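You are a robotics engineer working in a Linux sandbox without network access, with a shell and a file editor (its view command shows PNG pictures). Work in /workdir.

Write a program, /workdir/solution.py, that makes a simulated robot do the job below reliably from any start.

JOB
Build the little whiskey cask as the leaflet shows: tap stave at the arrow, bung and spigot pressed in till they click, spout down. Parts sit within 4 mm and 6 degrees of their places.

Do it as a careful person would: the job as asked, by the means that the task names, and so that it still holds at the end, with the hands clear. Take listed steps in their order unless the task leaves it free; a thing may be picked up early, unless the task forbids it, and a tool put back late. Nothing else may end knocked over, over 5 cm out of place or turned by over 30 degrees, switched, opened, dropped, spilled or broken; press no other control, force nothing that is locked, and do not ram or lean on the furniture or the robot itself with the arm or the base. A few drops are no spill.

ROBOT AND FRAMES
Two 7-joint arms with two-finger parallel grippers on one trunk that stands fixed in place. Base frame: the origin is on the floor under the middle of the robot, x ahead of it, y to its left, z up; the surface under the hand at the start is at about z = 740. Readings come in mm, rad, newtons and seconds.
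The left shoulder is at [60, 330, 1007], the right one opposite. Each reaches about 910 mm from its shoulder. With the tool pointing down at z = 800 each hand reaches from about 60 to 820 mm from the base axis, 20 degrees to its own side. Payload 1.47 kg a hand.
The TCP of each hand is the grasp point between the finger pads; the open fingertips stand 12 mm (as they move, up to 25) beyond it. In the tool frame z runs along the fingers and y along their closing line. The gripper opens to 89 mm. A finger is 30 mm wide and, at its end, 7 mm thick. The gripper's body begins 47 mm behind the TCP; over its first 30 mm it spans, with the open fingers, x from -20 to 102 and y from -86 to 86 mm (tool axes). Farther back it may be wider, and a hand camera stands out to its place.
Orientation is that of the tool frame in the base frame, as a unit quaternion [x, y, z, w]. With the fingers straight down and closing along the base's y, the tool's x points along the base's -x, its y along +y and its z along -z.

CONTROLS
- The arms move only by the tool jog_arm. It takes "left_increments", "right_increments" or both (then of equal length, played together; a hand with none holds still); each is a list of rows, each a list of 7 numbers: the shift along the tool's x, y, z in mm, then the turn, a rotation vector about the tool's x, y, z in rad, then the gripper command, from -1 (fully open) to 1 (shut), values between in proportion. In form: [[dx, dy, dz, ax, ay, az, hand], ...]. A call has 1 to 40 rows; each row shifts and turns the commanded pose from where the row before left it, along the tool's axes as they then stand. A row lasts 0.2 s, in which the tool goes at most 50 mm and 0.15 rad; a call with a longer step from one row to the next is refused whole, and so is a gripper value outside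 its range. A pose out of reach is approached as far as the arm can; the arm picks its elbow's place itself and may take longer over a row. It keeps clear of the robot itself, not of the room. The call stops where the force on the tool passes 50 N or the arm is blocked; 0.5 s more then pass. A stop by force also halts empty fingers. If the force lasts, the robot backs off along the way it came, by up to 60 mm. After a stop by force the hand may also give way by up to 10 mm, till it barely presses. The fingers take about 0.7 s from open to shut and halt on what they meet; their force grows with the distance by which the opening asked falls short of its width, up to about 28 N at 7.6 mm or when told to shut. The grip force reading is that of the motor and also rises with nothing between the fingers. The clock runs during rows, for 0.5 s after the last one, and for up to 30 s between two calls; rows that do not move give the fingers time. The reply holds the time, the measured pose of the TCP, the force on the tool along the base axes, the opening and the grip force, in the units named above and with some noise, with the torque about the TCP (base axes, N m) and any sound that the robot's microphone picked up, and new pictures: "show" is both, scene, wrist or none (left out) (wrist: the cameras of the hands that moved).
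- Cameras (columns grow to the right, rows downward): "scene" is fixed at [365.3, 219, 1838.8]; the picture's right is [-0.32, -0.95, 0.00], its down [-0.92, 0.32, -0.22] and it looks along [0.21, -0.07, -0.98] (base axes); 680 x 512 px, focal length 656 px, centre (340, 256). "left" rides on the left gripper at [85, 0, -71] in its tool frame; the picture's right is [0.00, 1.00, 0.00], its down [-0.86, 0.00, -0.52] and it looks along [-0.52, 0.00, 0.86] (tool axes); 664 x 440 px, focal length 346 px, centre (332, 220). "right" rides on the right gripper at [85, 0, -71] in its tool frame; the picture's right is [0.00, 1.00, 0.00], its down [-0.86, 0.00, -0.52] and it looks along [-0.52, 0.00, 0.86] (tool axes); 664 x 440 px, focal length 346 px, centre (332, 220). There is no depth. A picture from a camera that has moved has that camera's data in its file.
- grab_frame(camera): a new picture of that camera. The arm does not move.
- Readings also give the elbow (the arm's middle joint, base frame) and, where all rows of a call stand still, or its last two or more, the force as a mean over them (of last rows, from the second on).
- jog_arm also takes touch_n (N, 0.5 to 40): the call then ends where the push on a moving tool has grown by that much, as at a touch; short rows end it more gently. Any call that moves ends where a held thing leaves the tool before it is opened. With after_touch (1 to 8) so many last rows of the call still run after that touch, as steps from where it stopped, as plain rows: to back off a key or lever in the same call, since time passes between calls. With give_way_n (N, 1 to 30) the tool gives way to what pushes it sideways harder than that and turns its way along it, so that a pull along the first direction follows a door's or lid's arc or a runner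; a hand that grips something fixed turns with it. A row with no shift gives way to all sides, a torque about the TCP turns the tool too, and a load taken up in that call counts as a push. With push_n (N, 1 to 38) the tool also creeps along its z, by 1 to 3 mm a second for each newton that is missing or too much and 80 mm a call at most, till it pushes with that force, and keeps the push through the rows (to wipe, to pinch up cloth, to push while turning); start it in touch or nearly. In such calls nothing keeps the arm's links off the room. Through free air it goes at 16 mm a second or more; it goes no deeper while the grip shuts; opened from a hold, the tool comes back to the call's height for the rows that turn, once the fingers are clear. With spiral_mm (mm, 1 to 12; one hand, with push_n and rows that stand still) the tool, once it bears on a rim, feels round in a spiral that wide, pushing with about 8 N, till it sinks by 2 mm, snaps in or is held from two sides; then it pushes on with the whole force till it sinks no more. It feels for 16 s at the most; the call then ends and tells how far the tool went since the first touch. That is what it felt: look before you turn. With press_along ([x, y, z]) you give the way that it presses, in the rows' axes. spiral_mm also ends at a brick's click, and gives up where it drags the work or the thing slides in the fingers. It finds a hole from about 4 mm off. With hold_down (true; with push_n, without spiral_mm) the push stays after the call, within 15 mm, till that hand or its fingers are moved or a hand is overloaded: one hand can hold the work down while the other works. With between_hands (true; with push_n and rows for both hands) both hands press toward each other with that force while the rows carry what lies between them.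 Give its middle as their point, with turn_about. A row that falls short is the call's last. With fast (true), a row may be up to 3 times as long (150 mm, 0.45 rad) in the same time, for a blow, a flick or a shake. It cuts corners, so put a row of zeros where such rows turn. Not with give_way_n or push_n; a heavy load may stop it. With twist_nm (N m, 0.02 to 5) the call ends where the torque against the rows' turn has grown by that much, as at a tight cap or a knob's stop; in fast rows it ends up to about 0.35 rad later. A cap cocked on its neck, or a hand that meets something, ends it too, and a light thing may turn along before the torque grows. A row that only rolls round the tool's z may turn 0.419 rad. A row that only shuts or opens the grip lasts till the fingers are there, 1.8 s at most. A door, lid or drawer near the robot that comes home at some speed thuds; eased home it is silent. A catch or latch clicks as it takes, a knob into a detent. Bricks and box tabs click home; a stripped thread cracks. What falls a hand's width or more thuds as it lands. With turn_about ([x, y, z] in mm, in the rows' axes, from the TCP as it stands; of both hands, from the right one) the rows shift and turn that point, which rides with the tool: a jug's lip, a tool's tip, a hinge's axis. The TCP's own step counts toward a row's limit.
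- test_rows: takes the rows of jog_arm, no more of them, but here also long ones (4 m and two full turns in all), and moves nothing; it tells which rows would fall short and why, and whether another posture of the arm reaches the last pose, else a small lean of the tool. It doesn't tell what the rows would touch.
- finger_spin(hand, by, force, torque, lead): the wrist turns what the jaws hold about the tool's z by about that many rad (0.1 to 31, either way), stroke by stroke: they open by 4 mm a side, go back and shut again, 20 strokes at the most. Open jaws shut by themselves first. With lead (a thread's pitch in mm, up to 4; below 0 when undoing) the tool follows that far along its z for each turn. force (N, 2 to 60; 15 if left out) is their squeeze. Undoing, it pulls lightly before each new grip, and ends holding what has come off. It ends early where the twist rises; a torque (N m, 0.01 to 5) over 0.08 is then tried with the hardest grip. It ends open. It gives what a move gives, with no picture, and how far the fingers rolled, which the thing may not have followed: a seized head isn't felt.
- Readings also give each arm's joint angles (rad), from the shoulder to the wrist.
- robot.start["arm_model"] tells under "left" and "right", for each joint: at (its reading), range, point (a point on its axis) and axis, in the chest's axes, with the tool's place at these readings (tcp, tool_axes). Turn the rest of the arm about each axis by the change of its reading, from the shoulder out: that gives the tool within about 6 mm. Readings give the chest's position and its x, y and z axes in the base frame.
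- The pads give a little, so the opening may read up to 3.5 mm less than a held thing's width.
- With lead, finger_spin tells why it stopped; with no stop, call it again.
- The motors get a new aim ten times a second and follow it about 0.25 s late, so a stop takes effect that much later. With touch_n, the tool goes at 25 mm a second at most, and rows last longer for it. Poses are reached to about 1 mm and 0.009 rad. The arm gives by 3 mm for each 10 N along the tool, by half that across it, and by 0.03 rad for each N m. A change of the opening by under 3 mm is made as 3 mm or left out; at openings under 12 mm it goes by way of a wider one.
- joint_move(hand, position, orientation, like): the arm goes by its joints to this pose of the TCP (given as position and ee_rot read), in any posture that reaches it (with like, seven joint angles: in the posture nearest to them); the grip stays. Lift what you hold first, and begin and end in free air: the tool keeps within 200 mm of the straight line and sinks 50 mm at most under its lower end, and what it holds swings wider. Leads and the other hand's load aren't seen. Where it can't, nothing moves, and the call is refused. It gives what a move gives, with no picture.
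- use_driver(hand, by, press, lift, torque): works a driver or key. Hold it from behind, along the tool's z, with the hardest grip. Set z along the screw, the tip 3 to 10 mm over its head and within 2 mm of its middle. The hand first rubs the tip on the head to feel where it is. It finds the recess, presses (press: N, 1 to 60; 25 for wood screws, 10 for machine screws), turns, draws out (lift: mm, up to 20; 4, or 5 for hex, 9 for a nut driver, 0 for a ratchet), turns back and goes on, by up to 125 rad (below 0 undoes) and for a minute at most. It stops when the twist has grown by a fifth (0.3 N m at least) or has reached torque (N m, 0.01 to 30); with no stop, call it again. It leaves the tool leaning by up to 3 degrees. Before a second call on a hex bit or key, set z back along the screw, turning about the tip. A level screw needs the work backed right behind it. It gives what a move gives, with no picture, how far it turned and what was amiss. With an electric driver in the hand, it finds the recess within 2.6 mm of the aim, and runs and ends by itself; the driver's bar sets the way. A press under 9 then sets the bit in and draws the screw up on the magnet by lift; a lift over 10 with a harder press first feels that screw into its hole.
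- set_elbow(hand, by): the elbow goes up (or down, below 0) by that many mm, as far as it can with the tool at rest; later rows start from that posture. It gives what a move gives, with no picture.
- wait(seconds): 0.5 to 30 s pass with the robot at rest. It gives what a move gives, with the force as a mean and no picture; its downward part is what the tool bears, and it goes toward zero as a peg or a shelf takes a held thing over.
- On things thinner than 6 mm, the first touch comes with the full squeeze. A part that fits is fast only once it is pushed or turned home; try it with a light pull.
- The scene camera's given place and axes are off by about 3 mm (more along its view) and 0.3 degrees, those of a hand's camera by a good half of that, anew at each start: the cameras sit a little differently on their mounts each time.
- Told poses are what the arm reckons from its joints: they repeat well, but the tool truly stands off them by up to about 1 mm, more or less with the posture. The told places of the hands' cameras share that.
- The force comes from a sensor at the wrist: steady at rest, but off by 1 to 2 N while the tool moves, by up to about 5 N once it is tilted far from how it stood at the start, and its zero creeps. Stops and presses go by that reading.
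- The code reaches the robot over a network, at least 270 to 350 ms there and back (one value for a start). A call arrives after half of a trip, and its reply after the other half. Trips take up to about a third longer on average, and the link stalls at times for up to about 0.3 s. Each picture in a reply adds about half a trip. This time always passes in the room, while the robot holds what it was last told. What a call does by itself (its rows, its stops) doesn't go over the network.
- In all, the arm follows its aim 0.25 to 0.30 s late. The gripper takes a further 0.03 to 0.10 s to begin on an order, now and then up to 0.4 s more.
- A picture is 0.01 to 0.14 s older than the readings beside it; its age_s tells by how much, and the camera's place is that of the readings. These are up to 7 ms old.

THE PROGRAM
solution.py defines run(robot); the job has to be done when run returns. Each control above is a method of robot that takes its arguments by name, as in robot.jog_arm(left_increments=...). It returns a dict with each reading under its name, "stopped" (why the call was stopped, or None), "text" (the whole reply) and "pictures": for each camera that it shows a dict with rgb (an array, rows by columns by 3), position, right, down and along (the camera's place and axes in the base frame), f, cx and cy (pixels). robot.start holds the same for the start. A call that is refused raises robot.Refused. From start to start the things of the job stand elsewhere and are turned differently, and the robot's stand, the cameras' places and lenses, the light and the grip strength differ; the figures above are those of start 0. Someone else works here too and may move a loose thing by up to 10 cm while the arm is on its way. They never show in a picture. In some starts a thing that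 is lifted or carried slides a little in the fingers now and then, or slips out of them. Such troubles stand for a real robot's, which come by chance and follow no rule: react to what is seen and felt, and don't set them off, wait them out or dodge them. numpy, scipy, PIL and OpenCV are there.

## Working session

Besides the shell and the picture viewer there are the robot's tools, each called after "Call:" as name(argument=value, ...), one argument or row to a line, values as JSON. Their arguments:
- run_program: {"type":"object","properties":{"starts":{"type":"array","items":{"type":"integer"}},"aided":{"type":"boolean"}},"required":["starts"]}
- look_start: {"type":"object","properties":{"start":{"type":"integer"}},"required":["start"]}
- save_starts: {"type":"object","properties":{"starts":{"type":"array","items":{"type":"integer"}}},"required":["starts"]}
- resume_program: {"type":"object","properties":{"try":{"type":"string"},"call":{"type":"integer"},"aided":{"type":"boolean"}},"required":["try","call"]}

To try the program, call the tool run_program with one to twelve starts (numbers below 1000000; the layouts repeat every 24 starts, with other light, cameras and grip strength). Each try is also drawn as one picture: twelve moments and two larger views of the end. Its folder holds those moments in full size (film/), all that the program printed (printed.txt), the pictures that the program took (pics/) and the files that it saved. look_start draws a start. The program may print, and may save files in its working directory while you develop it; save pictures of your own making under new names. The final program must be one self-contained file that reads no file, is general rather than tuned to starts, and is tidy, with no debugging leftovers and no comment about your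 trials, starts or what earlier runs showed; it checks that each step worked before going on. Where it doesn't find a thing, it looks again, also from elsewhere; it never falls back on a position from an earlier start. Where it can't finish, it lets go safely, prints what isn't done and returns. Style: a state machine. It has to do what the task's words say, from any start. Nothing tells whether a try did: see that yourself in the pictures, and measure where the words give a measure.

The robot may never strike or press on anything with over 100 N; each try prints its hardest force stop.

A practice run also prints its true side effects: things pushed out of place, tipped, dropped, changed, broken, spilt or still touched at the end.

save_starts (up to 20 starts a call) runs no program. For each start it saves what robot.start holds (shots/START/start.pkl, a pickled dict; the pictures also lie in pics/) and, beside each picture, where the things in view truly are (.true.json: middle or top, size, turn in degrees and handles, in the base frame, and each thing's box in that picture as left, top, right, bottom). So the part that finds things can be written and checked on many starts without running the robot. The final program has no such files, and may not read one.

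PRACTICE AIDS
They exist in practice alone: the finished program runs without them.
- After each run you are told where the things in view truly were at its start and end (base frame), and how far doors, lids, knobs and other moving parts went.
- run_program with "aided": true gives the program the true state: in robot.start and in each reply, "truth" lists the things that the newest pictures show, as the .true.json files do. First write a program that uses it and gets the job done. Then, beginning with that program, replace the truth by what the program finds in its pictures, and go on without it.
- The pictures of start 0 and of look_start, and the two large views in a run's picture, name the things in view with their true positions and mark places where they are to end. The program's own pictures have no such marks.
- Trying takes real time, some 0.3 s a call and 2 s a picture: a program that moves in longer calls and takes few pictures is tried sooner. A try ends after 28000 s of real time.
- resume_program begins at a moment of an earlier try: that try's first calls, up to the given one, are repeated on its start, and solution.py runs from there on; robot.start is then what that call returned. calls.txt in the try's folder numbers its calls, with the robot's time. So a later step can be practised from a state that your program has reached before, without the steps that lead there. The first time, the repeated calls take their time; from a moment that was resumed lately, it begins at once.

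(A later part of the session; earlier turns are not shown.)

```bash
cd /workdir; cat src/60_grasp.py src/75_plan.py
```

```text
# ---------------------------------------------------------------- ways to take hold of a thing

TIP_GAP = 1.2
SPAN = 62.0  # between two fingertips that press on a thing to slide it


class Grasp:
    """A way to hold a thing: the tool's pose in the thing's frame, the width it closes to, and what speaks against it.

    From a final grasp the thing can go into its place; from any other it has to be set down and taken anew.
    """

    def __init__(self, t, width, cost, final):
        self.pose, self.width, self.cost, self.final = t, width, cost, final
        self.opening = self.posture = self.above = self.poses = None


class Slide:
    """A way to slide a lying thing to a goal pose under two fingertips."""

    def __init__(self, goal, cost, posture, above, poses):
        self.goal, self.cost, self.posture, self.above, self.poses = goal, cost, posture, above, poses


def pinch(point, across, way, width, cost=0.0, final=False):
    """The two grasps that close along across and reach along way with their fingertips to the point."""
    for sign in (1, -1):
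        t = pose(point, frame(way, np.cross(sign * np.asarray(across, float), way)))
        yield Grasp(backed(t, fingertip(width)), width, cost, final)


def leaning(corner, ahead, lean, width, cost, final):
    """Grasps from above that lean in a level direction, given by the fingertips' lower corner."""
    edge = np.cos(lean) * ahead + np.sin(lean) * Z
    return pinch(corner + 15.6 * edge * (1 if lean >= 0 else -1), np.cross(Z, ahead), np.sin(lean) * ahead - np.cos(lean) * Z,
                 width, cost, final)


def spun(grasps, count):
    return [Grasp(turn(2, 2 * np.pi * k / count) @ g.pose, g.width, g.cost, g.final) for g in grasps for k in range(count)]


def stave_grasps(aside):
    """By the faces of its top, so far aside of its middle, to set it in; by its edges or faces to move it."""
    grasps = [g for depth in (27, 21) for g in pinch((aside, -2.7, 62.5 - depth), Y, -Z, 11.6, (27 - depth) / 8, True)]
    for lean in rad([10, 30, 45, 60, 75, 90, 110, 130, 150]):
        for face, height in itertools.product((1, -1), (-46, -28, -12, -4, 4, 14, 25, 36, 46)):
            way = face * np.sin(lean) * Y - np.cos(lean) * Z
            cost = 1.5 + abs(height) / 80 + 0.8 * np.sin(lean) ** 4
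            grasps += pinch((0, 2, height) + way * (12 / max(np.sin(lean), 0.5)), X, way, 44.0 - abs(height) / 14, cost)
    for lean, height in itertools.product(rad([-130, -80, -50, -25, 0, 25, 50, 80, 130]), (46, 16, -3, -40)):
        way = np.sin(lean) * X - np.cos(lean) * Z
        grasps += pinch((0, -2, height) + way * 10, Y, way, 15.0 - abs(height) / 14, 1.8)
    return grasps


def hoop_grasps(radius):
    """By the wall."""
    return spun([g for lean in rad([0, -8, 8, -15, 15]) for g in
                 leaning(np.array([radius - 2.2, 15.6 * np.cos(lean) * (-1 if lean >= 0 else 1), 2.6 - 5 * abs(lean)]),
                         Y, lean, 4.4, 8 * abs(lean), True)], 16)


def head_grasps():
    """By the knob."""
    return spun([g for lean in rad([0, 12, 24, 36, 48]) for g in
                 leaning(np.array([0, -max(2.3, 15.6 - 26 * lean), 15.6]), Y, lean, 31.8, 1.5 * lean, True)], 12)


def bung_grasps():
    """By the cap, the fingers clear of the shank, to set it in; else across its middle."""
    grasps = []
    for lean in rad([0, 15, 30, 45, 60, 75]):
        grasps += leaning(np.array([0, -max(4, 15.6 - 22 * lean), 1.5 - 6 * lean]), Y, lean, 23.4, 1.2 * lean, True)
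    for lean in rad([45, 70, 90, 110, 135, 160, 180]):
        way = np.sin(lean) * Y - np.cos(lean) * Z
        grasps += pinch(6.5 * Z + 9 * way, X, way, 23.4, 1.5)
    return spun(grasps, 12)


def spigot_grasps():
    """By the sides of its body, clear of the shank, to set it in; else by its sides or its ends."""
    grasps = []
    for lean, back in itertools.product(rad([0, 8, 16, 24, 32]), (0, 6, 12)):
        corner = np.array([-3 - back - 31.2 * np.cos(lean), 0, -6.4])
        grasps += leaning(corner, X, lean, 15.6, back / 10 + lean, True)
    for lean in rad(np.arange(0, 360, 22.5)):
        ways = np.sin(lean) * X - np.cos(lean) * Z, np.sin(lean) * Y - np.cos(lean) * Z
        grasps += pinch(-13.5 * X + 6 * ways[0], Y, ways[0], 15.6, 1.5)
        grasps += pinch(-4.8 * X + 6 * ways[1], X, ways[1], 44.4, 2.5)
    return grasps


@functools.cache
def grasps_of(kind, aside=0.0):
    makers = {"stave": lambda: stave_grasps(aside), "hoop": lambda: hoop_grasps(kind.box[1, 0]),
              "head": head_grasps, "bung": bung_grasps, "spigot": spigot_grasps}
    return makers[kind.family]()


def squared(kind, t):
    """A tool's pose in a round thing's frame, spun so that it closes along the thing's x."""
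    return turn(2, -bearing(t[:3, 1])) @ t if kind.round else t


def bite(kind, grasp):
    """The grasp centred on what lies between its pads, with the poorness of that hold added to its cost; or None."""
    points, tip = apply(inv(grasp.pose), kind.skin), fingertip(grasp.width)
    points = points[(np.abs(points[:, 0]) < 15) & (np.abs(points[:, 1]) < grasp.width / 2 + 7)
                    & (points[:, 2] < tip - 1) & (points[:, 2] > tip - 39)]
    if len(points) < 10:
        return None
    low, high = points[:, 1].min(), points[:, 1].max()
    give = 1.5 if kind.family == "hoop" else 0.45
    patches = [points[np.abs(points[:, 1] - side) < give][:, ::2] for side in (low, high)]
    spread = min(norm(np.ptp(patch, axis=0)) for patch in patches)
    depth = min(tip - patch[:, 1].min() for patch in patches)
    askew = norm(np.maximum(0, np.maximum(patches[0].min(0) - patches[1].max(0), patches[1].min(0) - patches[0].max(0))))
    if depth < 2.8 or askew > 2 or not -7 < high - low - grasp.width < 3:
        return None
    cost = grasp.cost + 6 / (spread + 2) + 0.2 * max(0, 7 - depth)
    return Grasp(grasp.pose @ pose(Y * (low + high) / 2), high - low, cost, grasp.final)


def fitted_in(thing, grasp, room):
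    """The grasp drawn back as far as the fingers need, with the widest opening that has room; or None."""
    best = None
    for play in (16, 9, 5):
        g, opening = grasp.pose, min(WIDE, grasp.width + play)
        for _ in range(5):
            gap = room.fingers(thing.pose @ g, opening, grasp.width - 2)
            if gap > TIP_GAP - 0.1:
                break
            g = backed(g, max(TIP_GAP - gap, 1.5 * (gap < 0.5)))
        held = bite(thing.kind, Grasp(g, grasp.width, grasp.cost + 0.15 * grasp.final * apart(g, grasp.pose)[0], grasp.final))
        if held is None:
            continue
        tool, held.opening = thing.pose @ held.pose, min(WIDE, held.width + play)
        beside = min(room.fingers(backed(tool, by), held.opening) for by in (3, 20, 45))
        if room.fingers(tool, held.opening, held.width - 2) > 0.6 and beside > 0.8:
            held.cost += 2.5 / min(beside, 3.5) + 4 / play
            if best is None or held.cost < best.cost:
                best = held
            if beside > 3:
                break
    return best


def way_out(thing, room, tool):
    """The direction in which the thing lifts free of its neighbours, or None."""
    near = apply(inv(thing.pose), room.patch(thing.middle, thing.kind.size / 2 + 15, fine=True).T)
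    low, high = thing.kind.box + (2.0 if thing.kind.size < 100 else 4.0) * np.array([[1], [-1]])
    if thing.kind.family == "stave":
        high[1] = 0.5
    near = near[~((near > low) & (near < high)).all(1)]
    ways = [Z, -tool[:3, 2], thing.pose[:3, 2] * np.sign(thing.pose[2, 2])]
    for way in ways[::-1] if thing.tilt < 0.3 else ways:
        swept = near - np.arange(3, 40, 3)[:, None, None] * (way @ thing.pose[:3, :3])
        if way[2] > 0.4 and ((swept > low) & (swept < high)).all(2).any(0).sum() < 3:
            return way
    return None


def with_moves(arm, thing, grasp, room):
    """Adds the moves in and out to a fitted grasp; gives whether the arm can make them."""
    tool, kind = thing.pose @ grasp.pose, thing.kind
    gap = min(room.body(backed(tool, by), grasp.opening) for by in (0, 35, 70))
    own = min(box_distance(body_boxes(grasp.width), grasp.pose, kind.dots.T, 5) - 3,
              box_distance(finger_boxes(grasp.opening), grasp.pose, kind.skin.T, 2))
    way = way_out(thing, room, tool) if gap > 1.5 and own > 0.3 else None
    if way is None:
        return False
    grasp.above, free = backed(tool, 75), shifted(tool, 25 * way)
    inward = unit((arm.chain.shoulder - tool[:3, 3]) * (1, 1, 0))
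    for rise, back in ((50, 0), (50, 15), (90, 0), (90, 30), (130, 0), (130, 40), (50, 0)):
        grasp.poses = [tool, free, shifted(free, rise * Z + back * inward)]
        if room.load(grasp.poses[2], Thing(kind, inv(grasp.pose))) > 20 and arm.chain.slack(grasp.poses[2]) > 8:
            break
    gap = min(gap, *(room.body(t, grasp.width) for t in line(tool, grasp.poses[2], 35)))
    grasp.posture, cost = arm.posture(room, grasp.above, grasp.poses) if gap > 1.5 else (None, np.inf)
    grasp.cost += cost + 4 / np.clip(gap, 1.5, 12) - 0.33
    return grasp.posture is not None


def best_grasp(arm, thing, grasps, room, finish, ceiling=np.inf):
    """The cheapest grasp that the arm can take, counting what finish says it costs to go on from it; or None."""
    tools = thing.pose @ np.array([grasp.pose for grasp in grasps])
    possible = (tools[:, 2, 2] < -0.25) & (arm.chain.slack(tools @ pose(-3 * Z)) > 0)
    queue = [(grasps[k].cost + 1.2 + arm.shuns(tools[k]), k, 0, grasps[k]) for k in np.flatnonzero(possible)]
    heapq.heapify(queue)
    while queue and queue[0][0] < ceiling:
        _, k, stage, grasp = heapq.heappop(queue)
        if stage == 0:
            grasp = fitted_in(thing, grasp, room) if room.body(backed(tools[k], 12), grasp.width + 5, 5) > 0 else None
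            if grasp is None:
                continue
            grasp.cost += arm.shuns(tools[k])
        elif stage == 1:
            if not with_moves(arm, thing, grasp, room):
                continue
        elif stage == 2:
            grasp.cost += finish(grasp)
        else:
            return grasp
        heapq.heappush(queue, (grasp.cost, k, stage + 1, grasp))
    return None


def propped_by(thing, others):
    """Whether the thing would stay as it is with only the bench and these others to rest on."""
    skin = thing.skin[::2]
    touching = skin[:, 2] < TABLE + 2.5
    for other in others:
        if norm(other.middle - thing.middle) < (other.kind.size + thing.kind.size) / 2:
            touching |= other.kind.tree.query(apply(inv(other.pose), skin), distance_upper_bound=2.8)[0] < 2.8
    toward = (skin[touching] - thing.middle)[:, :2] @ ring(1, 0, 12)[:, :2].T
    return touching.any() and toward.max(0).min() > -1.5


# ---------------------------------------------------------------- sliding a thing to where it can be taken

def slid(thing, angle, shift, share=1.0):
    """The motion that turns a thing about its upright middle and shifts it."""
    return pose(thing.middle + share * shift) @ turn(2, share * angle) @ pose(-thing.middle)


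def press_points(thing, shift):
    """Pairs of points on top of a lying thing for two fingertips, with a cost for each pair."""
    if thing.kind.family == "stave":
        across = unit(np.cross(thing.pose[:3, 2], Z))
        pairs = [(apply(thing.pose, np.outer((middle - SPAN / 2, middle + SPAN / 2), Z)) - 7 * across * (across @ unit(shift)),
                  abs(middle) / 25) for middle in (0, -22, 22)]
    else:
        radius = thing.kind.box[1, 0] - (1.2 if thing.kind.family == "hoop" else 10)
        pairs = [(thing.middle + radius * heading(angle + np.arcsin(SPAN / 2 / radius) * np.array([-1, 1])), 0)
                 for angle in np.arange(8) * np.pi / 4]
    skin = thing.skin
    for points, cost in pairs:
        points[:, 2] = [skin[norm((skin - point)[:, :2]) < 3, 2].max(initial=0) for point in points]
        if abs(points[0, 2] - points[1, 2]) < 0.4 * SPAN and points[:, 2].min() > TABLE:
            yield points, cost


def slide_moves(arm, thing, angle, shift, room):
    """The handiest Slide that turns and shifts the thing so, or None."""
    count = int(max(norm(shift) / 3, abs(angle) / 0.055)) + 1
    motions = np.array([slid(thing, angle, shift, k / count) for k in range(count + 1)])
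    options, best = [], None
    for (a, b), cost in press_points(thing, shift):
        along = unit(b - a)
        aside = unit(np.cross(along, Z))
        for lean, sign in itertools.product(rad([-52, -36, -20, 20, 36, 52]), (1, -1)):
            way = np.sin(lean) * aside + np.cos(lean) * np.cross(along, aside)
            r = frame(way, np.cross(sign * along, way))
            tool = pose((a + b) / 2, r) @ pose((15.5 * np.sign(r[2, 0]), 0, -fingertip(SPAN - 7)))
            options.append((cost + abs(abs(lean) - 0.5) + arm.shuns(tool), motions @ tool))
    for cost, poses in sorted(options, key=lambda option: option[0]):
        if (best is None or cost < best.cost) and arm.chain.slack(poses).min() > 4:
            some = list(poses[np.unique(np.linspace(0, count, 5).astype(int))])
            above, away = (shifted(backed(t, 45), 35 * Z) for t in (poses[0], poses[-1]))
            if all(room.fingers(t, SPAN - 7) > 2 and room.body(t, SPAN - 7) > 6 for t in [above, *some, away]):
                q, extra = arm.posture(room, above, some + [away])
                if q is not None and (best is None or cost + extra < best.cost):
                    best = Slide(motions[-1] @ thing.pose, cost + extra, q, above, list(poses))
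    return best


def best_slide(arm, thing, grasps, room, plan):
    """A slide after which plan finds a grasp; failing that, one that brings the thing nearer; or None."""
    dots, options = thing.dots, []
    sunk = np.maximum(room.buried(dots), 0)
    tips = np.array([apply(g.pose, grid((-12, 12), (-g.width / 2 - 8, g.width / 2 + 8), [fingertip(g.width) - 7])) for g in grasps])
    held, costs = np.array([g.pose for g in grasps]), np.array([g.cost for g in grasps])
    shifts = [np.zeros(3)] + [length * way for length in (14, 35, 70, 110) for way in ring(1, 0, 12) @ about(2, bearing(thing.pose[:3, 2])).T]
    for angle, shift in itertools.product(rad([0, -30, 30, -55, 55]), shifts):
        path = [apply(slid(thing, angle, shift, share), dots) for share in np.linspace(0.1, 1, 10)]
        buried = room.buried(np.array(path))
        if (angle or shift.any()) and ((buried > np.maximum(2.5, sunk.max() + 1)).sum(1) <= 2).all():
            goal = slid(thing, angle, shift) @ thing.pose
            tools = goal @ held
            fine = (arm.chain.slack(tools) > 12) & (tools[:, 2, 2] < -0.55) & (room.buried(apply(goal, tips)).max(1) < 0)
            nearer = norm((thing.middle - arm.chain.shoulder)[:2]) - norm((thing.middle + shift - arm.chain.shoulder)[:2])
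            cost = costs[fine].min() + 6 / np.sqrt(fine.sum()) if fine.any() else 20 - nearer / 10
            options.append((cost + abs(angle) + norm(shift) / 70, angle, shift, nearer))
    fallback, tries = None, 0
    for _, angle, shift, nearer in sorted(options, key=lambda option: option[0])[:60]:
        slide = slide_moves(arm, thing, angle, shift, room)
        if slide is not None:
            if tries < 10 and plan(Thing(thing.kind, slide.goal)) is not None:
                return slide
            tries += 1
            fallback = slide if fallback is None and nearer > 25 else fallback
            if tries >= 10 and fallback is not None:
                break
    return fallback


# ---------------------------------------------------------------- deciding what to take, how, and where to put it

# How a thing may be set down to be taken anew: its turn about x, and what speaks against that.
STANCES = {"stave": [(0, 0), (np.pi / 2, 4), (-np.pi / 2, 4)], "bung": [(np.pi / 2, 2), (-np.pi / 2, 2)],
           "hoop": [(0, 3)], "head": [(0, 3)]}
SPIGOT_SEAT = pose((6.7, 24.8, 34.6))  # in the holder's frame
SPINS = [turn(2, k * np.pi / 6) for k in range(12)]


class Planner(Bench):
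    """Plans on what is known of the bench, and moves nothing."""

    @property
    def due(self):
        """The leaflet's first step that is still to do, or None."""
        return next((step for step in range(len(STEPS)) if step not in self.built), None)

    def usual_arm(self, kind):
        return self.right if kind.family in ("hoop", "head") else self.left

    def ways_in(self, step, tool):
        """The ways into a step's place with the tool so on the part: a cost, and the part's poses from free air on."""
        place, family = self.place(step), KINDS[STEPS[step]].family
        if family == "stave":
            # Leaning in on the way down, about its foot, it takes less of the arm's reach.
            low, foot = place @ pose((0, 7, 22)), pose(-62.5 * Z)
            return [(2 * lean, [low @ pose((0, 55 * lean, 128)) @ foot @ turn(0, lean) @ inv(foot), low, place]) for lean in (0, 0.14, 0.28)]
        if family == "spigot":
            return [(0, [place @ pose(start) for start in ((-45, 0, 25), (-24, 0, 0), (0, 0, 0))])]
        # The fingertips have to stay above the staves, or the head's knob.
        tips = apply(tool, grid((-15.6, 15.6), (-9, 9), [fingertip(10)]))[:, 2].min()
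        floor = STAVE_TOPS - PLACES[step][2, 3] if family == "hoop" else 0
        end = shifted(place, max(0, floor + 1.5 - tips) * Z)
        return [(0, [shifted(end @ spin, 35 * Z), end @ spin]) for spin in SPINS]

    def free_spots(self, arm, thing):
        """Places on the bench near the arm that will need the thing, with their cost and the room round them."""
        points = thinned(np.concatenate([self.strays] + [other.dots for other in self.things if other is not thing]), 7)
        usual = self.usual_arm(thing.kind)
        home = np.array([410, np.sign(usual.chain.shoulder[1]) * (270 if arm is usual else 90)])
        places = grid(np.arange(340, 620, 20), np.arange(-380, 540, 20))
        gaps = np.minimum(cKDTree(points[:, :2]).query(places)[0], norm(places - self.stand[:2, 3]) - 90)
        tall = points[points[:, 2] > TABLE + 55, :2]
        wide = np.minimum(gaps, cKDTree(tall).query(places)[0] - 45) if len(tall) else gaps
        costs = norm(places - home) / 200 + 25 / np.clip(wide, 1, 90) + 1e3 * (wide < 36)
        spots = []
        for k in np.argsort(costs):
            if costs[k] < 3 and len(spots) < 6 and all(norm(places[k] - place) > 55 for place, _, _ in spots):
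                spots.append((places[k], costs[k], gaps[k]))
        return spots

    def ways_down(self, arm, thing):
        """The same for setting a thing down where it can be taken anew."""
        if thing.kind.family == "spigot":
            return [(2, [shifted(seat, 40 * Z), seat]) for holder in self.fixed.values() if holder.kind.name == "holder"
                    for seat in [holder.pose @ SPIGOT_SEAT]]
        ways = []
        for (place, cost, gap), (angle, extra) in itertools.product(self.free_spots(arm, thing), STANCES[thing.kind.family]):
            corners = apply(turn(0, angle), thing.kind.shape.corners)
            if gap > norm(corners[:, :2]).max() + 10 and not (angle and thing.laid):
                goals = [pose(np.r_[place, TABLE - corners[:, 2].min()]) @ spin @ turn(0, angle) for spin in SPINS]
                ways += [(cost + extra, [shifted(goal, 45 * Z), goal]) for goal in goals]
        return ways

    def best_way(self, arm, room, tool, width, ways):
        """The cheapest of the ways that the arm can go with the tool so on its load: cost, first posture and poses."""
        best = np.inf, None, None
        for extra, poses in sorted(ways, key=lambda way: way[0]):
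            tools = [t @ tool for t in poses] + [backed(poses[-1] @ tool, 50)]
            if extra + 0.3 < best[0] and tools[-1][2, 2] < -0.2 and arm.chain.slack(np.array(tools)).min() > 2:
                gap = min(room.body(t, width + 12, 14) for t in tools)
                if gap > 2 and room.fingers(tools[-2], width + 12, width, 1) > -1.5:
                    q, cost = arm.posture(room, tools[0], tools[1:], near=0.05)
                    best = min(best, (cost + extra + 4 / gap - 0.33, q, poses), key=lambda option: option[0])
        return best

    def at_hand(self, thing):
        """Whether setting the thing down anew could bring nothing."""
        arm = self.usual_arm(thing.kind)
        upright = thing.tilt < 0.06 and abs(thing.skin[:, 2].min() - TABLE) < 3
        return upright and norm((thing.middle - arm.chain.shoulder)[:2]) < 520 and norm((thing.middle - self.stand[:3, 3])[:2]) > 140

    def plan_grasp(self, arm, thing, due, ceiling=np.inf):
        """The best grasp to put a thing in its place, if it is due, or else to set it down where it is handier."""
        room, step, kind = self.room(arm, [thing], alone=True), self.due, thing.kind
        down = [] if self.at_hand(thing) else self.ways_down(arm, thing)
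        aside = -2.0 if kind.family == "stave" and (step - 1) % 8 in self.built and (step + 1) % 8 not in self.built else 0.0

        def finish(grasp):
            tool, cost = squared(kind, grasp.pose), np.inf
            if grasp.final and due:
                cost = self.best_way(arm, room, tool, grasp.width, self.ways_in(step, tool))[0]
            grasp.final = cost < np.inf
            return cost if grasp.final else self.best_way(arm, room, tool, grasp.width, down)[0]

        return best_grasp(arm, thing, [g for g in grasps_of(kind, aside) if down or g.final and due], room, finish, ceiling)

    def plan_slide(self, arm, thing, due, ceiling=np.inf):
        """The best slide after which the thing can be taken."""
        def grasp_after(moved):
            kept, thing.pose = thing.pose, moved.pose
            grasp = self.plan_grasp(arm, thing, due)
            thing.pose = kept
            return grasp

        lying = abs(thing.pose[2, 2]) < 0.4 if thing.kind.family == "stave" else thing.tilt < 0.3
        if thing.kind.size < 100 or not lying or ceiling < np.inf:
            return None
        return best_slide(arm, thing, grasps_of(thing.kind), self.room(arm, [thing], alone=True), grasp_after)

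    def hemmed_in(self):
        """The loose things that could no longer be taken once the cask stands."""
        cask = [Thing(KINDS[STEPS[step]], self.place(step)) for step in range(8)]
        return [thing for thing in self.loose if thing.kind.name != "tap stave" and thing.kind.family != "spigot"
                and norm((thing.middle - self.stand[:3, 3])[:2]) < 230
                and not any(best_grasp(arm, thing, grasps_of(thing.kind), self.room(arm, [thing], cask, alone=True), lambda grasp: 0, 9)
                            for arm in (self.usual_arm(thing.kind), self.usual_arm(thing.kind).other))]

    def candidates(self):
        """Rounds of (planner, thing, whether it is due) to try in turn, till one of a round has a plan."""
        wanted, staves = self.all_of(STEPS[self.due]), self.all_of("stave")
        leaning = [stave for stave in staves if not propped_by(stave, self.fixed.values())
                   and propped_by(stave, [t for t in self.things if t is not stave])]
        leaners = {stave: [other for other in leaning if other is not stave and norm(other.middle - stave.middle) < 130
                           and not propped_by(other, [t for t in self.things if t not in (stave, other)])] for stave in staves}
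        free = [thing for thing in wanted if not leaners.get(thing)]
        upon = [other for thing in wanted for other in leaners.get(thing, []) if other not in wanted]
        near = [other for other in self.loose if other not in wanted and any(norm(other.middle - t.middle) < 150 for t in wanted)]
        rounds = [(self.plan_grasp, self.hemmed_in() if not self.built else []), (self.plan_grasp, free), (self.plan_grasp, upon),
                  (self.plan_grasp, [thing for thing in wanted if thing not in free]), (self.plan_slide, wanted),
                  (self.plan_grasp, near), (self.plan_slide, near)]
        return [[(planner, thing, thing in wanted) for thing in things] for planner, things in rounds]

    def next_move(self):
        """The arm, the thing, its planner and the plan for what comes next; or None."""
        for options in self.candidates():
            for usual in (True, False):
                best = None
                for planner, thing, due in sorted(options, key=lambda option: option[1].tilt):
                    arm = self.usual_arm(thing.kind) if usual else self.usual_arm(thing.kind).other
                    plan = functools.partial(planner, arm, thing, due)
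                    action = plan(best[3].cost if best else np.inf)
                    best = (arm, thing, plan, action) if action else best
                if best:
                    return best
        return None
```

```bash
cd /workdir; cat src/70_bench.py; cat dev/debug.py
```

```text
# ---------------------------------------------------------------- what is known of the bench

# Camera places and the points that they look at, to see all of the bench from two sides at least.
SURVEY = {"right": [((400, -250), (440, -210)), ((580, -280), (600, -230)), ((720, -200), (770, -180)),
                    ((620, -40), (660, -60)), ((430, -50), (460, -80))],
          "left": [((390, 170), (440, 190)), ((570, 130), (590, 170)), ((740, 180), (770, 200)),
                   ((770, 450), (800, 430)), ((570, 490), (590, 430)), ((390, 460), (450, 410))]}
BENCH_LOW, BENCH_HIGH = np.array([240, -460, TABLE]), np.array([1020, 680, TABLE])
PARTS = {"head": 1, "iron hoop": 1, "copper hoop": 1, "brass hoop": 1, "spigot": 1, "bung": 1, "oak stave": 8}

# The leaflet's steps, and each part's place in the stand's frame.
STEPS = ["tap stave"] + ["oak stave"] * 7 + ["iron hoop", "copper hoop", "brass hoop", "head", "bung", "spigot"]
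HEAD_STEP, BUNG_STEP, SPIGOT_STEP = 11, 12, 13
PLACES = [turn(2, (k - 2) * np.pi / 4) @ pose((0, APOTHEM + 9.1, GROOVE_FLOOR + 62.5)) for k in range(8)]
PLACES += [pose((GROOVE_FLOOR + height) * Z) for height in (69.3, 89.8, 111, 117, 145.3)] + [pose((62.6, 0, 66), HALF_TURN)]
STAVE_TOPS, HEAD_TOP = GROOVE_FLOOR + 125, 28.3
CASK = Shape(*(apply(place, stave_rings()) for place in PLACES[:8]))
NEARBY = (1, 1, 1, 0.015, 0.015, 0.015)


def sheet(rings, spacing=12.0):
    return surface_points(Shape(rings, spacing=1e3).quads, spacing)


class Bench:
    """The things on the bench, and the looking that keeps that knowledge fresh."""

    def __init__(self, robot):
        reading = dict(robot.start)
        self.left, self.right = Arm(robot, "left", reading), Arm(robot, "right", reading)
        self.left.other, self.right.other = self.right, self.left
        self.fixed = {}  # stand, rack, holder and leaflet by name
        self.loose = []
        self.built = {}  # the parts of the cask by their steps
        # Until the bench has been seen, all the room that things could take up is out of bounds.
        self.bounds = sheet([block((200, 1100), (-650, 750), [TABLE])[0], block((200, 1100), (-650, 750), [885])[0]])
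        self.bounds = np.r_[self.bounds, sheet([block((780, 1100), (-650, 750), [TABLE])[0], block((930, 1100), (-650, 750), [1010])[0]])]
        self.side = 0.0  # how far to the right the job's things reach
        self.strays = np.zeros((0, 3))  # oak that no stave accounts for

    @property
    def things(self):
        return [*self.fixed.values(), *self.loose, *self.built.values()]

    @property
    def stand(self):
        return self.fixed["stand"].pose

    def place(self, step):
        return self.stand @ PLACES[step]

    def misplaced(self, step, thing):
        """How far a part is from a step's place, in mm and rad."""
        place = self.place(step)
        if thing.kind.round:
            place = pose(place[:3, 3], frame(place[:3, 2], thing.pose[:3, 0]))
        return np.array(apart(thing.pose, place))

    def all_of(self, name):
        return [thing for thing in self.loose if name in (thing.kind.name, thing.kind.family)]

    def room(self, arm, without=(), extra=(), alone=False, bounded=True):
        """What the arm has to keep clear of: things, bounds, the trunk and, unless alone, the other arm."""
        points, things = [self.bounds[:len(self.bounds) * bounded], self.strays], [*self.things, *extra]
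        centres, radii = grid([-20], [0], np.arange(700, 1150, 80)), np.full(6, 150)
        if not alone:
            other = arm.other
            points.append(apply(other.tool, surface_points(box_quads(other.boxes()), 7)))
            things += [other.load] if other.held else []
            more = other.chain.balls(other.q)
            centres, radii = np.r_[centres, more[0]], np.r_[radii, more[1] + 10]
        return Room([thing for thing in things if thing not in without], np.concatenate(points), (centres, radii))

    def screens(self, *shown):
        """The surfaces that may hide those things: all others, and what the hands hold."""
        return quads_of([thing for thing in self.things if thing not in shown] + [arm.load for arm in (self.left, self.right) if arm.held])

    # ------------------------------------------------------------ getting about

    def park(self, arm):
        """Out of the other arm's way, high over its own side of the bench."""
        if abs(arm.tool[1, 3]) < 380 or arm.tool[2, 3] < 980:
            room = self.room(arm)
            q, _ = arm.posture(room, pose((420, 430 * np.sign(arm.chain.shoulder[1]), 1030), frame(0.3 * X - Z, X)), near=0)
            if q is not None:
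                arm.travel(room, q)

    def go(self, arm, q, onward=()):
        """To a posture; the other arm makes way for that and for the onward tool poses."""
        postures = [q]
        for t in [step for a, b in zip([arm.chain.tool(q), *onward], onward) for step in line(a, b)]:
            postures += [posture for posture in [arm.chain.follow(postures[-1], t)] if posture is not None]
        if arm.crowded(postures + list(np.linspace(arm.q, q, 6)[1:])):
            self.park(arm.other)
        arm.travel(self.room(arm), q)

    def look(self, arm, target, eyes, without=()):
        """A view of the target from the handiest of the eyes, or None where there is none."""
        room = self.room(arm)
        q = arm.viewpoint(room, self.room(arm, without, alone=True, bounded=False), np.asarray(target, float), eyes)
        if q is None:
            return None
        arm.travel(room, q)
        if not arm.held and arm.width < WIDE - 4:
            arm.grip(WIDE)
        return arm.snap()

    def side_view(self, arm, thing, away_from=()):
        """A close view of a thing from a side that differs from those of the given eyes."""
        eyes = []
        for angle, (rise, distance) in itertools.product(np.arange(8) * np.pi / 4, ((1.15, 215), (0.85, 230), (1.05, 290))):
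            way = np.cos(rise) * heading(angle) + np.sin(rise) * Z
            likeness = max((way @ unit(eye - thing.middle) for eye in away_from), default=0)
            eyes.append((thing.middle + way * distance, 8 * max(0, likeness - 0.7) + (distance - 215) / 100))
        return self.look(arm, thing.middle, eyes, [thing])

    # ------------------------------------------------------------ surveying

    def sweep(self, arm, shift):
        self.park(arm.other)
        views = []
        for place, aim in SURVEY[arm.side]:
            eye = np.r_[np.add(place, shift), 1110]
            inward = unit((arm.chain.shoulder - eye) * (1, 1, 0))
            views.append(self.look(arm, np.r_[aim, TABLE], [(eye + inward * by, by / 30) for by in (0, 25, 50, 90)], self.things))
        return [v for v in views if v]

    def search(self, name, views, most=1, least=0.5, height=135):
        return find(KINDS[name], views, BENCH_LOW, BENCH_HIGH + height * Z, self.things, most, least)

    def forget_moved(self, views):
        """Drops from its lists what the views no longer show in its place."""
        if "stand" in self.fixed:
            stand = self.fixed["stand"]
            seen = refined(stand.kind, stand.pose, views, self.screens(stand))
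            if seen.score < 0.3:
                seen = next(iter(find(stand.kind, views, BENCH_LOW, BENCH_HIGH + 45 * Z, (), 1, 0.2)), seen)
            if seen.score > 0.2 and np.dot(apart(seen.pose, stand.pose), (1, 60)) > 2.5:
                self.move_stand(seen.pose)
        self.fixed = {name: thing for name, thing in self.fixed.items() if name == "stand" or self.recheck(thing, views)}
        self.loose = [thing for thing in self.loose if self.recheck(thing, views, 0.5)]
        self.built = {step: thing for step, thing in self.built.items() if self.recheck(thing, views, 0.3)}

    def find_fixed(self, views):
        for name, height in (("stand", 45), ("rack", 10), ("holder", 8), ("leaflet", 135)):
            if name not in self.fixed:
                self.fixed.update({name: thing for thing in self.search(name, views, least=0.22, height=height)})

    def find_loose(self, views):
        """Looks for the parts that are neither built in nor known; gives the names of those still missing."""
        missing, tall = [], 135 + 55 * bool(self.built)
        for name, count in PARTS.items():
            kind = KINDS[name]
            count -= sum(thing.kind is kind or thing.kind.family == kind.family == "stave" for thing in self.things)
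            if count > 0:
                least, height = (0.5, tall) if kind.family == "stave" else (0.38, tall if self.built else 60)
                found = self.search(name, views, count, least, height)
                self.loose += found
                missing += [name] * (count - len(found))
        if not any(thing.kind.name == "tap stave" for thing in self.things):
            self.tell_tap_stave(views)
        hull = Hull(KINDS["oak stave"], views, BENCH_LOW, BENCH_HIGH + tall * Z, self.things) if "oak stave" in missing else None
        self.strays = np.zeros((0, 3)) if hull is None else hull.solid_points()
        return missing

    def tell_tap_stave(self, views):
        """The tap stave is the one with brass where the boss would be."""
        shares = []
        for stave in self.all_of("stave"):
            points = apply(stave.pose @ BOSS, ring(8.3, 0.5, 10))
            facing = [v for v in views if unit(apply(inv(stave.pose @ BOSS), v.eye))[2] > 0.2]
            uv = [v.project(points[~v.hidden(points, self.screens(stave))]) for v in facing]
            seen = sum(sample(v.open, u).sum() for v, u in zip(facing, uv))
            brass = sum(sample(v.open - v.misfit(BOSS_BRASS), u).sum() for v, u in zip(facing, uv))
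            shares.append((brass / (seen + 3), stave))
        share, stave = max(shares, key=lambda pair: pair[0], default=(0, None))
        if share > 0.3:
            stave.kind = KINDS["tap stave"]

    def set_bounds(self):
        """The wall behind the leaflet, the leaflet's props, and the neighbouring kit to the right of the parts."""
        leaflet = self.fixed["leaflet"].pose
        foot, wall = leaflet[0, 3] - 100, leaflet[0, 3] + 105
        side = self.side = min(self.side, *(thing.dots[:, 1].min() - 32 for thing in self.things))
        self.bounds = np.concatenate([
            apply(leaflet, sheet([block((-94, 96), (-210, 210), [0])[0], block((55, 60), (-210, 210), [260])[0]], 7)),
            grid([wall], np.arange(-650, 750, 12), np.arange(TABLE, 1350, 12)),
            sheet(block((500, wall), (side - 350, side), (TABLE, 862))),
            sheet([block((foot, wall), (side - 450, side - 60), [TABLE])[0], block((foot + 150, wall), (side - 450, side - 60), [1005])[0]])])

    def set_up_camera(self, arm, views):
        """Calibrates the hand's camera on the stand, seen with the hand turned three ways; gives the stand's pose."""
        self.park(arm.other)
        stand, room = self.fixed["stand"], self.room(arm)
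        out = (stand.pose[:3, 3] - arm.chain.shoulder) * (1, 1, 0)
        middle = stand.pose[:3, 3] - unit(out) * max(0, norm(out) - 650)
        views = list(views)
        for angle in (-1.6, 0, 1.6):
            for height in (150, 190, 230):
                q, _ = arm.posture(room, pose(middle + height * Z, frame(-Z, heading(bearing(out) + angle))))
                if q is not None and room.whole(arm.chain, q, WIDE, None) > 15:
                    arm.travel(room, q)
                    views.append(arm.snap())
                    break
        t, arm.mount = calibrate(STAND, stand.pose, views, arm.mount, self.screens(stand), tool=inv(arm.camera))
        return t

    # ------------------------------------------------------------ keeping track

    def refit(self, thing, views, least=0.45):
        """Moves a thing to where the views show it, if they bear it out nearby; the last view has to agree."""
        screens = self.screens(thing)
        new = settled(thing.kind, thing.pose, views, screens) if thing in self.loose else refined(thing.kind, thing.pose, views, screens)
        shown = views[-1].shown_edges(thing.kind.shape, new.pose, screens)
        agreed = views[-1].agreement(thing.kind.shape, new.pose, shown) + 5 > 0.7 * least * shown[1].sum()
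        if new.score > least and agreed:
            thing.pose, thing.score = new.pose, new.score
        return new.score > least and agreed

    def recheck(self, thing, views, least=0.22):
        """Whether the views leave a thing where it was; its pose follows what they show of a small shift."""
        screens, core = self.screens(thing), thing.core
        shown = sum(sample(v.open, v.project(core[~v.hidden(core, screens)])).sum() for v in views) / len(core)
        if shown < 0.9:
            return True
        new = refined(thing.kind, thing.pose, views, screens, np.minimum(NEARBY, thing.kind.slack).tolist())
        if new.score > max(0.45, 0.8 * thing.score):
            thing.pose = new.pose
        return new.score > least

    def move_stand(self, t):
        motion = t @ inv(self.stand)
        for thing in (self.fixed["stand"], *self.built.values()):
            thing.pose = motion @ thing.pose

    def watch(self, arm):
        """Has the arm's camera watch the stand from its own side, and follows the stand if that has shifted."""
        stand, sign, posted = self.fixed["stand"], np.sign(arm.chain.shoulder[1]), arm.post is not None
        eyes = [(stand.pose[:3, 3] + heading(sign * angle) * out + 0.58 * out * Z, abs(angle - 1.95) + (out - 345) / 60)
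                for angle in (1.95, 1.7, 2.2, 1.45) for out in (345, 420)]
        view = arm.snap() if posted else self.look(arm, stand.pose[:3, 3] + (-45, -20 * sign, 120), eyes, self.things)
        if view is None:
            raise Trouble(f"the {arm.side} camera has no place to watch from")
        screens = self.screens(stand)
        seen = refined(stand.kind, stand.pose, [view], screens)
        if seen.score < 0.2:
            raise Trouble("the stand isn't where it was")
        if np.dot(apart(seen.pose, stand.pose), (1, 60)) > (1.5 if posted else 5):
            self.move_stand(seen.pose)
        if not posted:
            arm.post = calibrate(STAND, stand.pose, [view], arm.mount, screens, PINNED)[1]

    def check_load(self, arm, views):
        """Measures how the held thing sits between the fingers."""
        arm.check_hold()
        kind, tool = arm.held.kind, arm.tool
        screens, pads = quads_of(self.things), pose(Z * (fingertip(arm.width) - 12))
        best = refined(kind, arm.load.pose, views, screens, IN_HAND, tool[:3, :3])
        for angle, slide in itertools.product((0, 0.1, -0.1, 0.22, -0.22, 0.4, -0.4), (0, 6)):
            if best.score < 0.6 and (angle or slide):
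                t = shifted(tool @ pads @ turn(1, angle) @ inv(pads) @ arm.held.pose, -slide * Z)
                thing = refined(kind, t, views, screens, IN_HAND, tool[:3, :3])
                best = thing if thing.score > best.score + 0.03 else best
        if best.score < 0.35:
            raise Trouble(f"the {kind.name} can't be made out in the hand")
        arm.held = Thing(kind, inv(tool) @ best.pose, best.score)


# ---- development hooks (not part of the final program)
import os, pickle, sys, time, traceback
np.set_printoptions(precision=2, suppress=True, linewidth=200)
LOG = open("log.txt", "w", buffering=1)
DBG = dict(calls=0, n=0, job=None, t0=time.time())
CONF = eval(open("/workdir/dev/conf.txt").read())
import builtins; _print = builtins.print
def log(*a): _print("[%d]" % DBG["calls"], *a, file=LOG)
def deg(step): return (np.array(step) * [1, 1, 1, 57.3, 57.3, 57.3]).round(1)
def overlay(tag, views, things):
    ims = []
    for v in views[-4:]:
        im = cv2.resize((255 * (v.rgb[..., ::-1] / 255.) ** .7).astype(np.uint8), None, fx=2, fy=2, interpolation=cv2.INTER_CUBIC)
        for n, th in enumerate(things):
            k, w = v.shown_edges(th.kind.shape, th.pose)
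            for p in (v.project(apply(th.pose, th.kind.shape.points[k])) + .5) * 2 - .5:
                cv2.circle(im, tuple(np.round(p).astype(int).tolist()), 1, [(0, 255, 0), (255, 0, 255), (255, 255, 0)][n % 3], -1)
        u = np.clip(v.project(things[0].middle) * 2 - 280, 0, v.size * 2 - 560).astype(int)
        ims.append(im[u[1]:u[1] + 560, u[0]:u[0] + 560])
    name = "d%03d_%s.jpg" % (DBG["calls"], tag.replace(" ", "_"))
    cv2.imwrite(name, np.hstack(ims))
def wrap(cls, name):
    def deco(f):
        old = getattr(cls, name)
        setattr(cls, name, lambda self, *a, **k: f(old, self, *a, **k))
    return deco
@wrap(View, "__init__")
def _(old, self, picture, *a, **k):
    old(self, picture, *a, **k); self.rgb = picture["rgb"]
@wrap(Arm, "snap")
def _(old, self):
    DBG["calls"] += 1; v = old(self); v.call = DBG["calls"]
    pickle.dump(dict(told=v.told, pose=v.pose, tool=self.tool, width=self.width, screens=v.screens, side=self.side,
                     held=self.held and (self.held.kind.name, self.held.pose), png=cv2.imencode(".png", v.rgb)[1]), open("v%03d.pkl" % DBG["calls"], "wb"))
    return v
@wrap(Arm, "call")
def _(old, self, control, **k):
    DBG["calls"] += 1
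    r = old(self, control, **k)
    extra = [l for l in r["text"].split("\n") if l.split(":")[0] not in r]
    log("  ", self.side[0], control[:4], len(k.get(self.side + "_increments", [])), "T" if "touch_n" in k else "", self.tool[:3, 3].round(1), "w", self.width, "F", self.force, "t", r["t"],
        *(["STOP", r["stopped"]] if r["stopped"] else []), *extra)
    if "truth" in r: DBG["truth"] = r["truth"]
    return r
@wrap(Arm, "feel")
def _(old, self, *a, **k):
    left = old(self, *a, **k); log("feel left %.1f" % left); return left
@wrap(Bench, "refit")
def _(old, self, thing, views, *a, **k):
    before = thing.pose; ok = old(self, thing, views, *a, **k)
    log("refit", thing.kind.name, ok, "%.2f" % thing.score, thing.middle.round(1), "tilt %.1f" % np.degrees(thing.tilt), deg(offset(before, thing.pose)))
    if len(views) < 5: overlay("refit", views, [thing])
    return ok
@wrap(Bench, "check_load")
def _(old, self, arm, views):
    before = arm.held.pose
    try: old(self, arm, views)
    finally:
        log("load %.2f" % arm.held.score, deg(offset(before, arm.held.pose))); overlay("load", views, [arm.load])
@wrap(Bench, "set_up_camera")
def _(old, self, arm, views):
    t = old(self, arm, views); log("camera", arm.side, deg(offset(SAME, arm.mount) * [1, 1, 1, 10, 10, 10]), "told", deg(offset(CAMERA, arm.camera)), "stand", t[:3, 3], np.degrees(bearing(t[:3, 0]))); return t
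@wrap(Bench, "find_loose")
def _(old, self, views):
    m = old(self, views); log("missing", m, "strays", len(self.strays))
    for t in self.things: log("  ", t.kind.name, "%.2f" % t.score, t.middle.round(), "tilt %.0f" % np.degrees(t.tilt))
    return m
@wrap(Bench, "recheck")
def _(old, self, thing, views, *a):
    before = thing.pose; ok = old(self, thing, views, *a)
    if not ok or np.dot(apart(before, thing.pose), (1, 60)) > 1.5:
        log("recheck", thing.kind.name, ok, thing.middle.round(), deg(offset(before, thing.pose)))
        if not ok: overlay("recheck", views, [thing])
    return ok
@wrap(Bench, "move_stand")
def _(old, self, t):
    log("stand moved", deg(offset(self.stand, t))); old(self, t)
@wrap(Job, "sighted")
def _(old, self, shape, t, views, *a, **k):
    m = old(self, shape, t, views, *a, **k); log("sighted", m is not SAME, deg(offset(t, m @ t))); return m
@wrap(Job, "confirm")
def _(old, self, step, thing, *a, **k):
    try: return old(self, step, thing, *a, **k)
    finally: log("CONFIRM", step, thing.kind.name, (self.misplaced(step, thing) * (1, 57.3)).round(1), deg(offset(PLACES[step], inv(self.stand) @ thing.pose)))
def describe(job):
    a, th = job.action, job.thing
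    s = "%s %s %s tilt %.0f cost %.1f " % (job.hand.side, th.kind.name, th.middle.round(), np.degrees(th.tilt), a.cost)
    if isinstance(a, Grasp): return s + "final %d width %.1f open %.1f at %s way %s down %.0f" % (a.final, a.width, a.opening, a.pose[:3, 3].round(1), a.pose[:3, 2], np.degrees(np.arccos(-a.poses[0][2, 2])))
    return s + "SLIDE %s" % deg(offset(th.pose, a.goal))
@wrap(Job, "take")
def _(old, self): log("TAKE", describe(self)); return old(self)
@wrap(Job, "slide")
def _(old, self): log("TAKE", describe(self)); return old(self)
def print(*a): log("PRINT", *a); _print(*a)
KEEP = ("bounds", "side", "strays", "surveys", "calibrated", "moves", "troubles", "home")
def dump(job, state):
    pack = lambda t: (t.kind.name, t.pose, t.score)
    d = {k: getattr(job, k) for k in KEEP}; d["bounds"] = None; d["hand"] = job.hand.side; d["final"] = getattr(job.action, "final", None); d["reading"] = {k: v for k, v in job.left.reading.items() if k not in ("pictures", "truth")}
    arms = {a.side: (a.camera, a.mount, a.post, a.aim, a.opening, a.held and pack(a.held), a.held_width) for a in (job.left, job.right)}
    pickle.dump((state, DBG["calls"], d, arms, [pack(t) for t in job.fixed.values()], [pack(t) for t in job.loose], {k: pack(t) for k, t in job.built.items()}), open("state%04d.pkl" % DBG["calls"], "wb"))
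def restore(job, name):
    state, DBG["calls"], d, arms, fixed, loose, built = pickle.load(open(name, "rb"))
    un = lambda p: Thing(KINDS[p[0]], p[1], p[2])
    job.left.reading.update(d.pop("reading")); job.hand = getattr(job, d.pop("hand")); job.action = Grasp(SAME, 0, 0, d.pop("final"))
    job.__dict__.update(d); job.fixed = {p[0]: un(p) for p in fixed}; job.loose = [un(p) for p in loose]; job.built = {k: un(p) for k, p in built.items()}
    job.set_bounds()
    for a in (job.left, job.right):
        a.camera, a.mount, a.post, a.aim, a.opening, held, a.held_width = arms[a.side]; a.held = held and un(held)
    return state
def run(robot):
    start = robot.start
    if CONF.get("resume"):
        robot.start = start = {**pickle.load(open(CONF["resume"], "rb"))[2]["reading"], "pictures": {s: dict(position=np.zeros(3), along=Z, right=X) for s in ("left", "right")}}
    job, state = Job(robot), "survey"
    if CONF.get("resume"): state = restore(job, CONF["resume"]); state = CONF.get("state", state)
    steps = 0
    try:
        while state != "done" and steps < CONF.get("steps", 9999) and state != CONF.get("until") and len(job.built) < CONF.get("built", 99) and job.troubles < CONF.get("troubles", 99):
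            if state not in ("approach", "take", "slide") and job.calibrated: dump(job, state)
            log("STATE", state, "built", len(job.built), "real %.0f" % (time.time() - DBG["t0"]))
            state = job.step(state); steps += 1
        dump(job, state)
    except Exception:
        log(traceback.format_exc()); _print(traceback.format_exc()[-500:])
    log("END", state, "built", len(job.built), "real %.0f" % (time.time() - DBG["t0"]))
    _print("END", state, "built", len(job.built), "calls", DBG["calls"])
```

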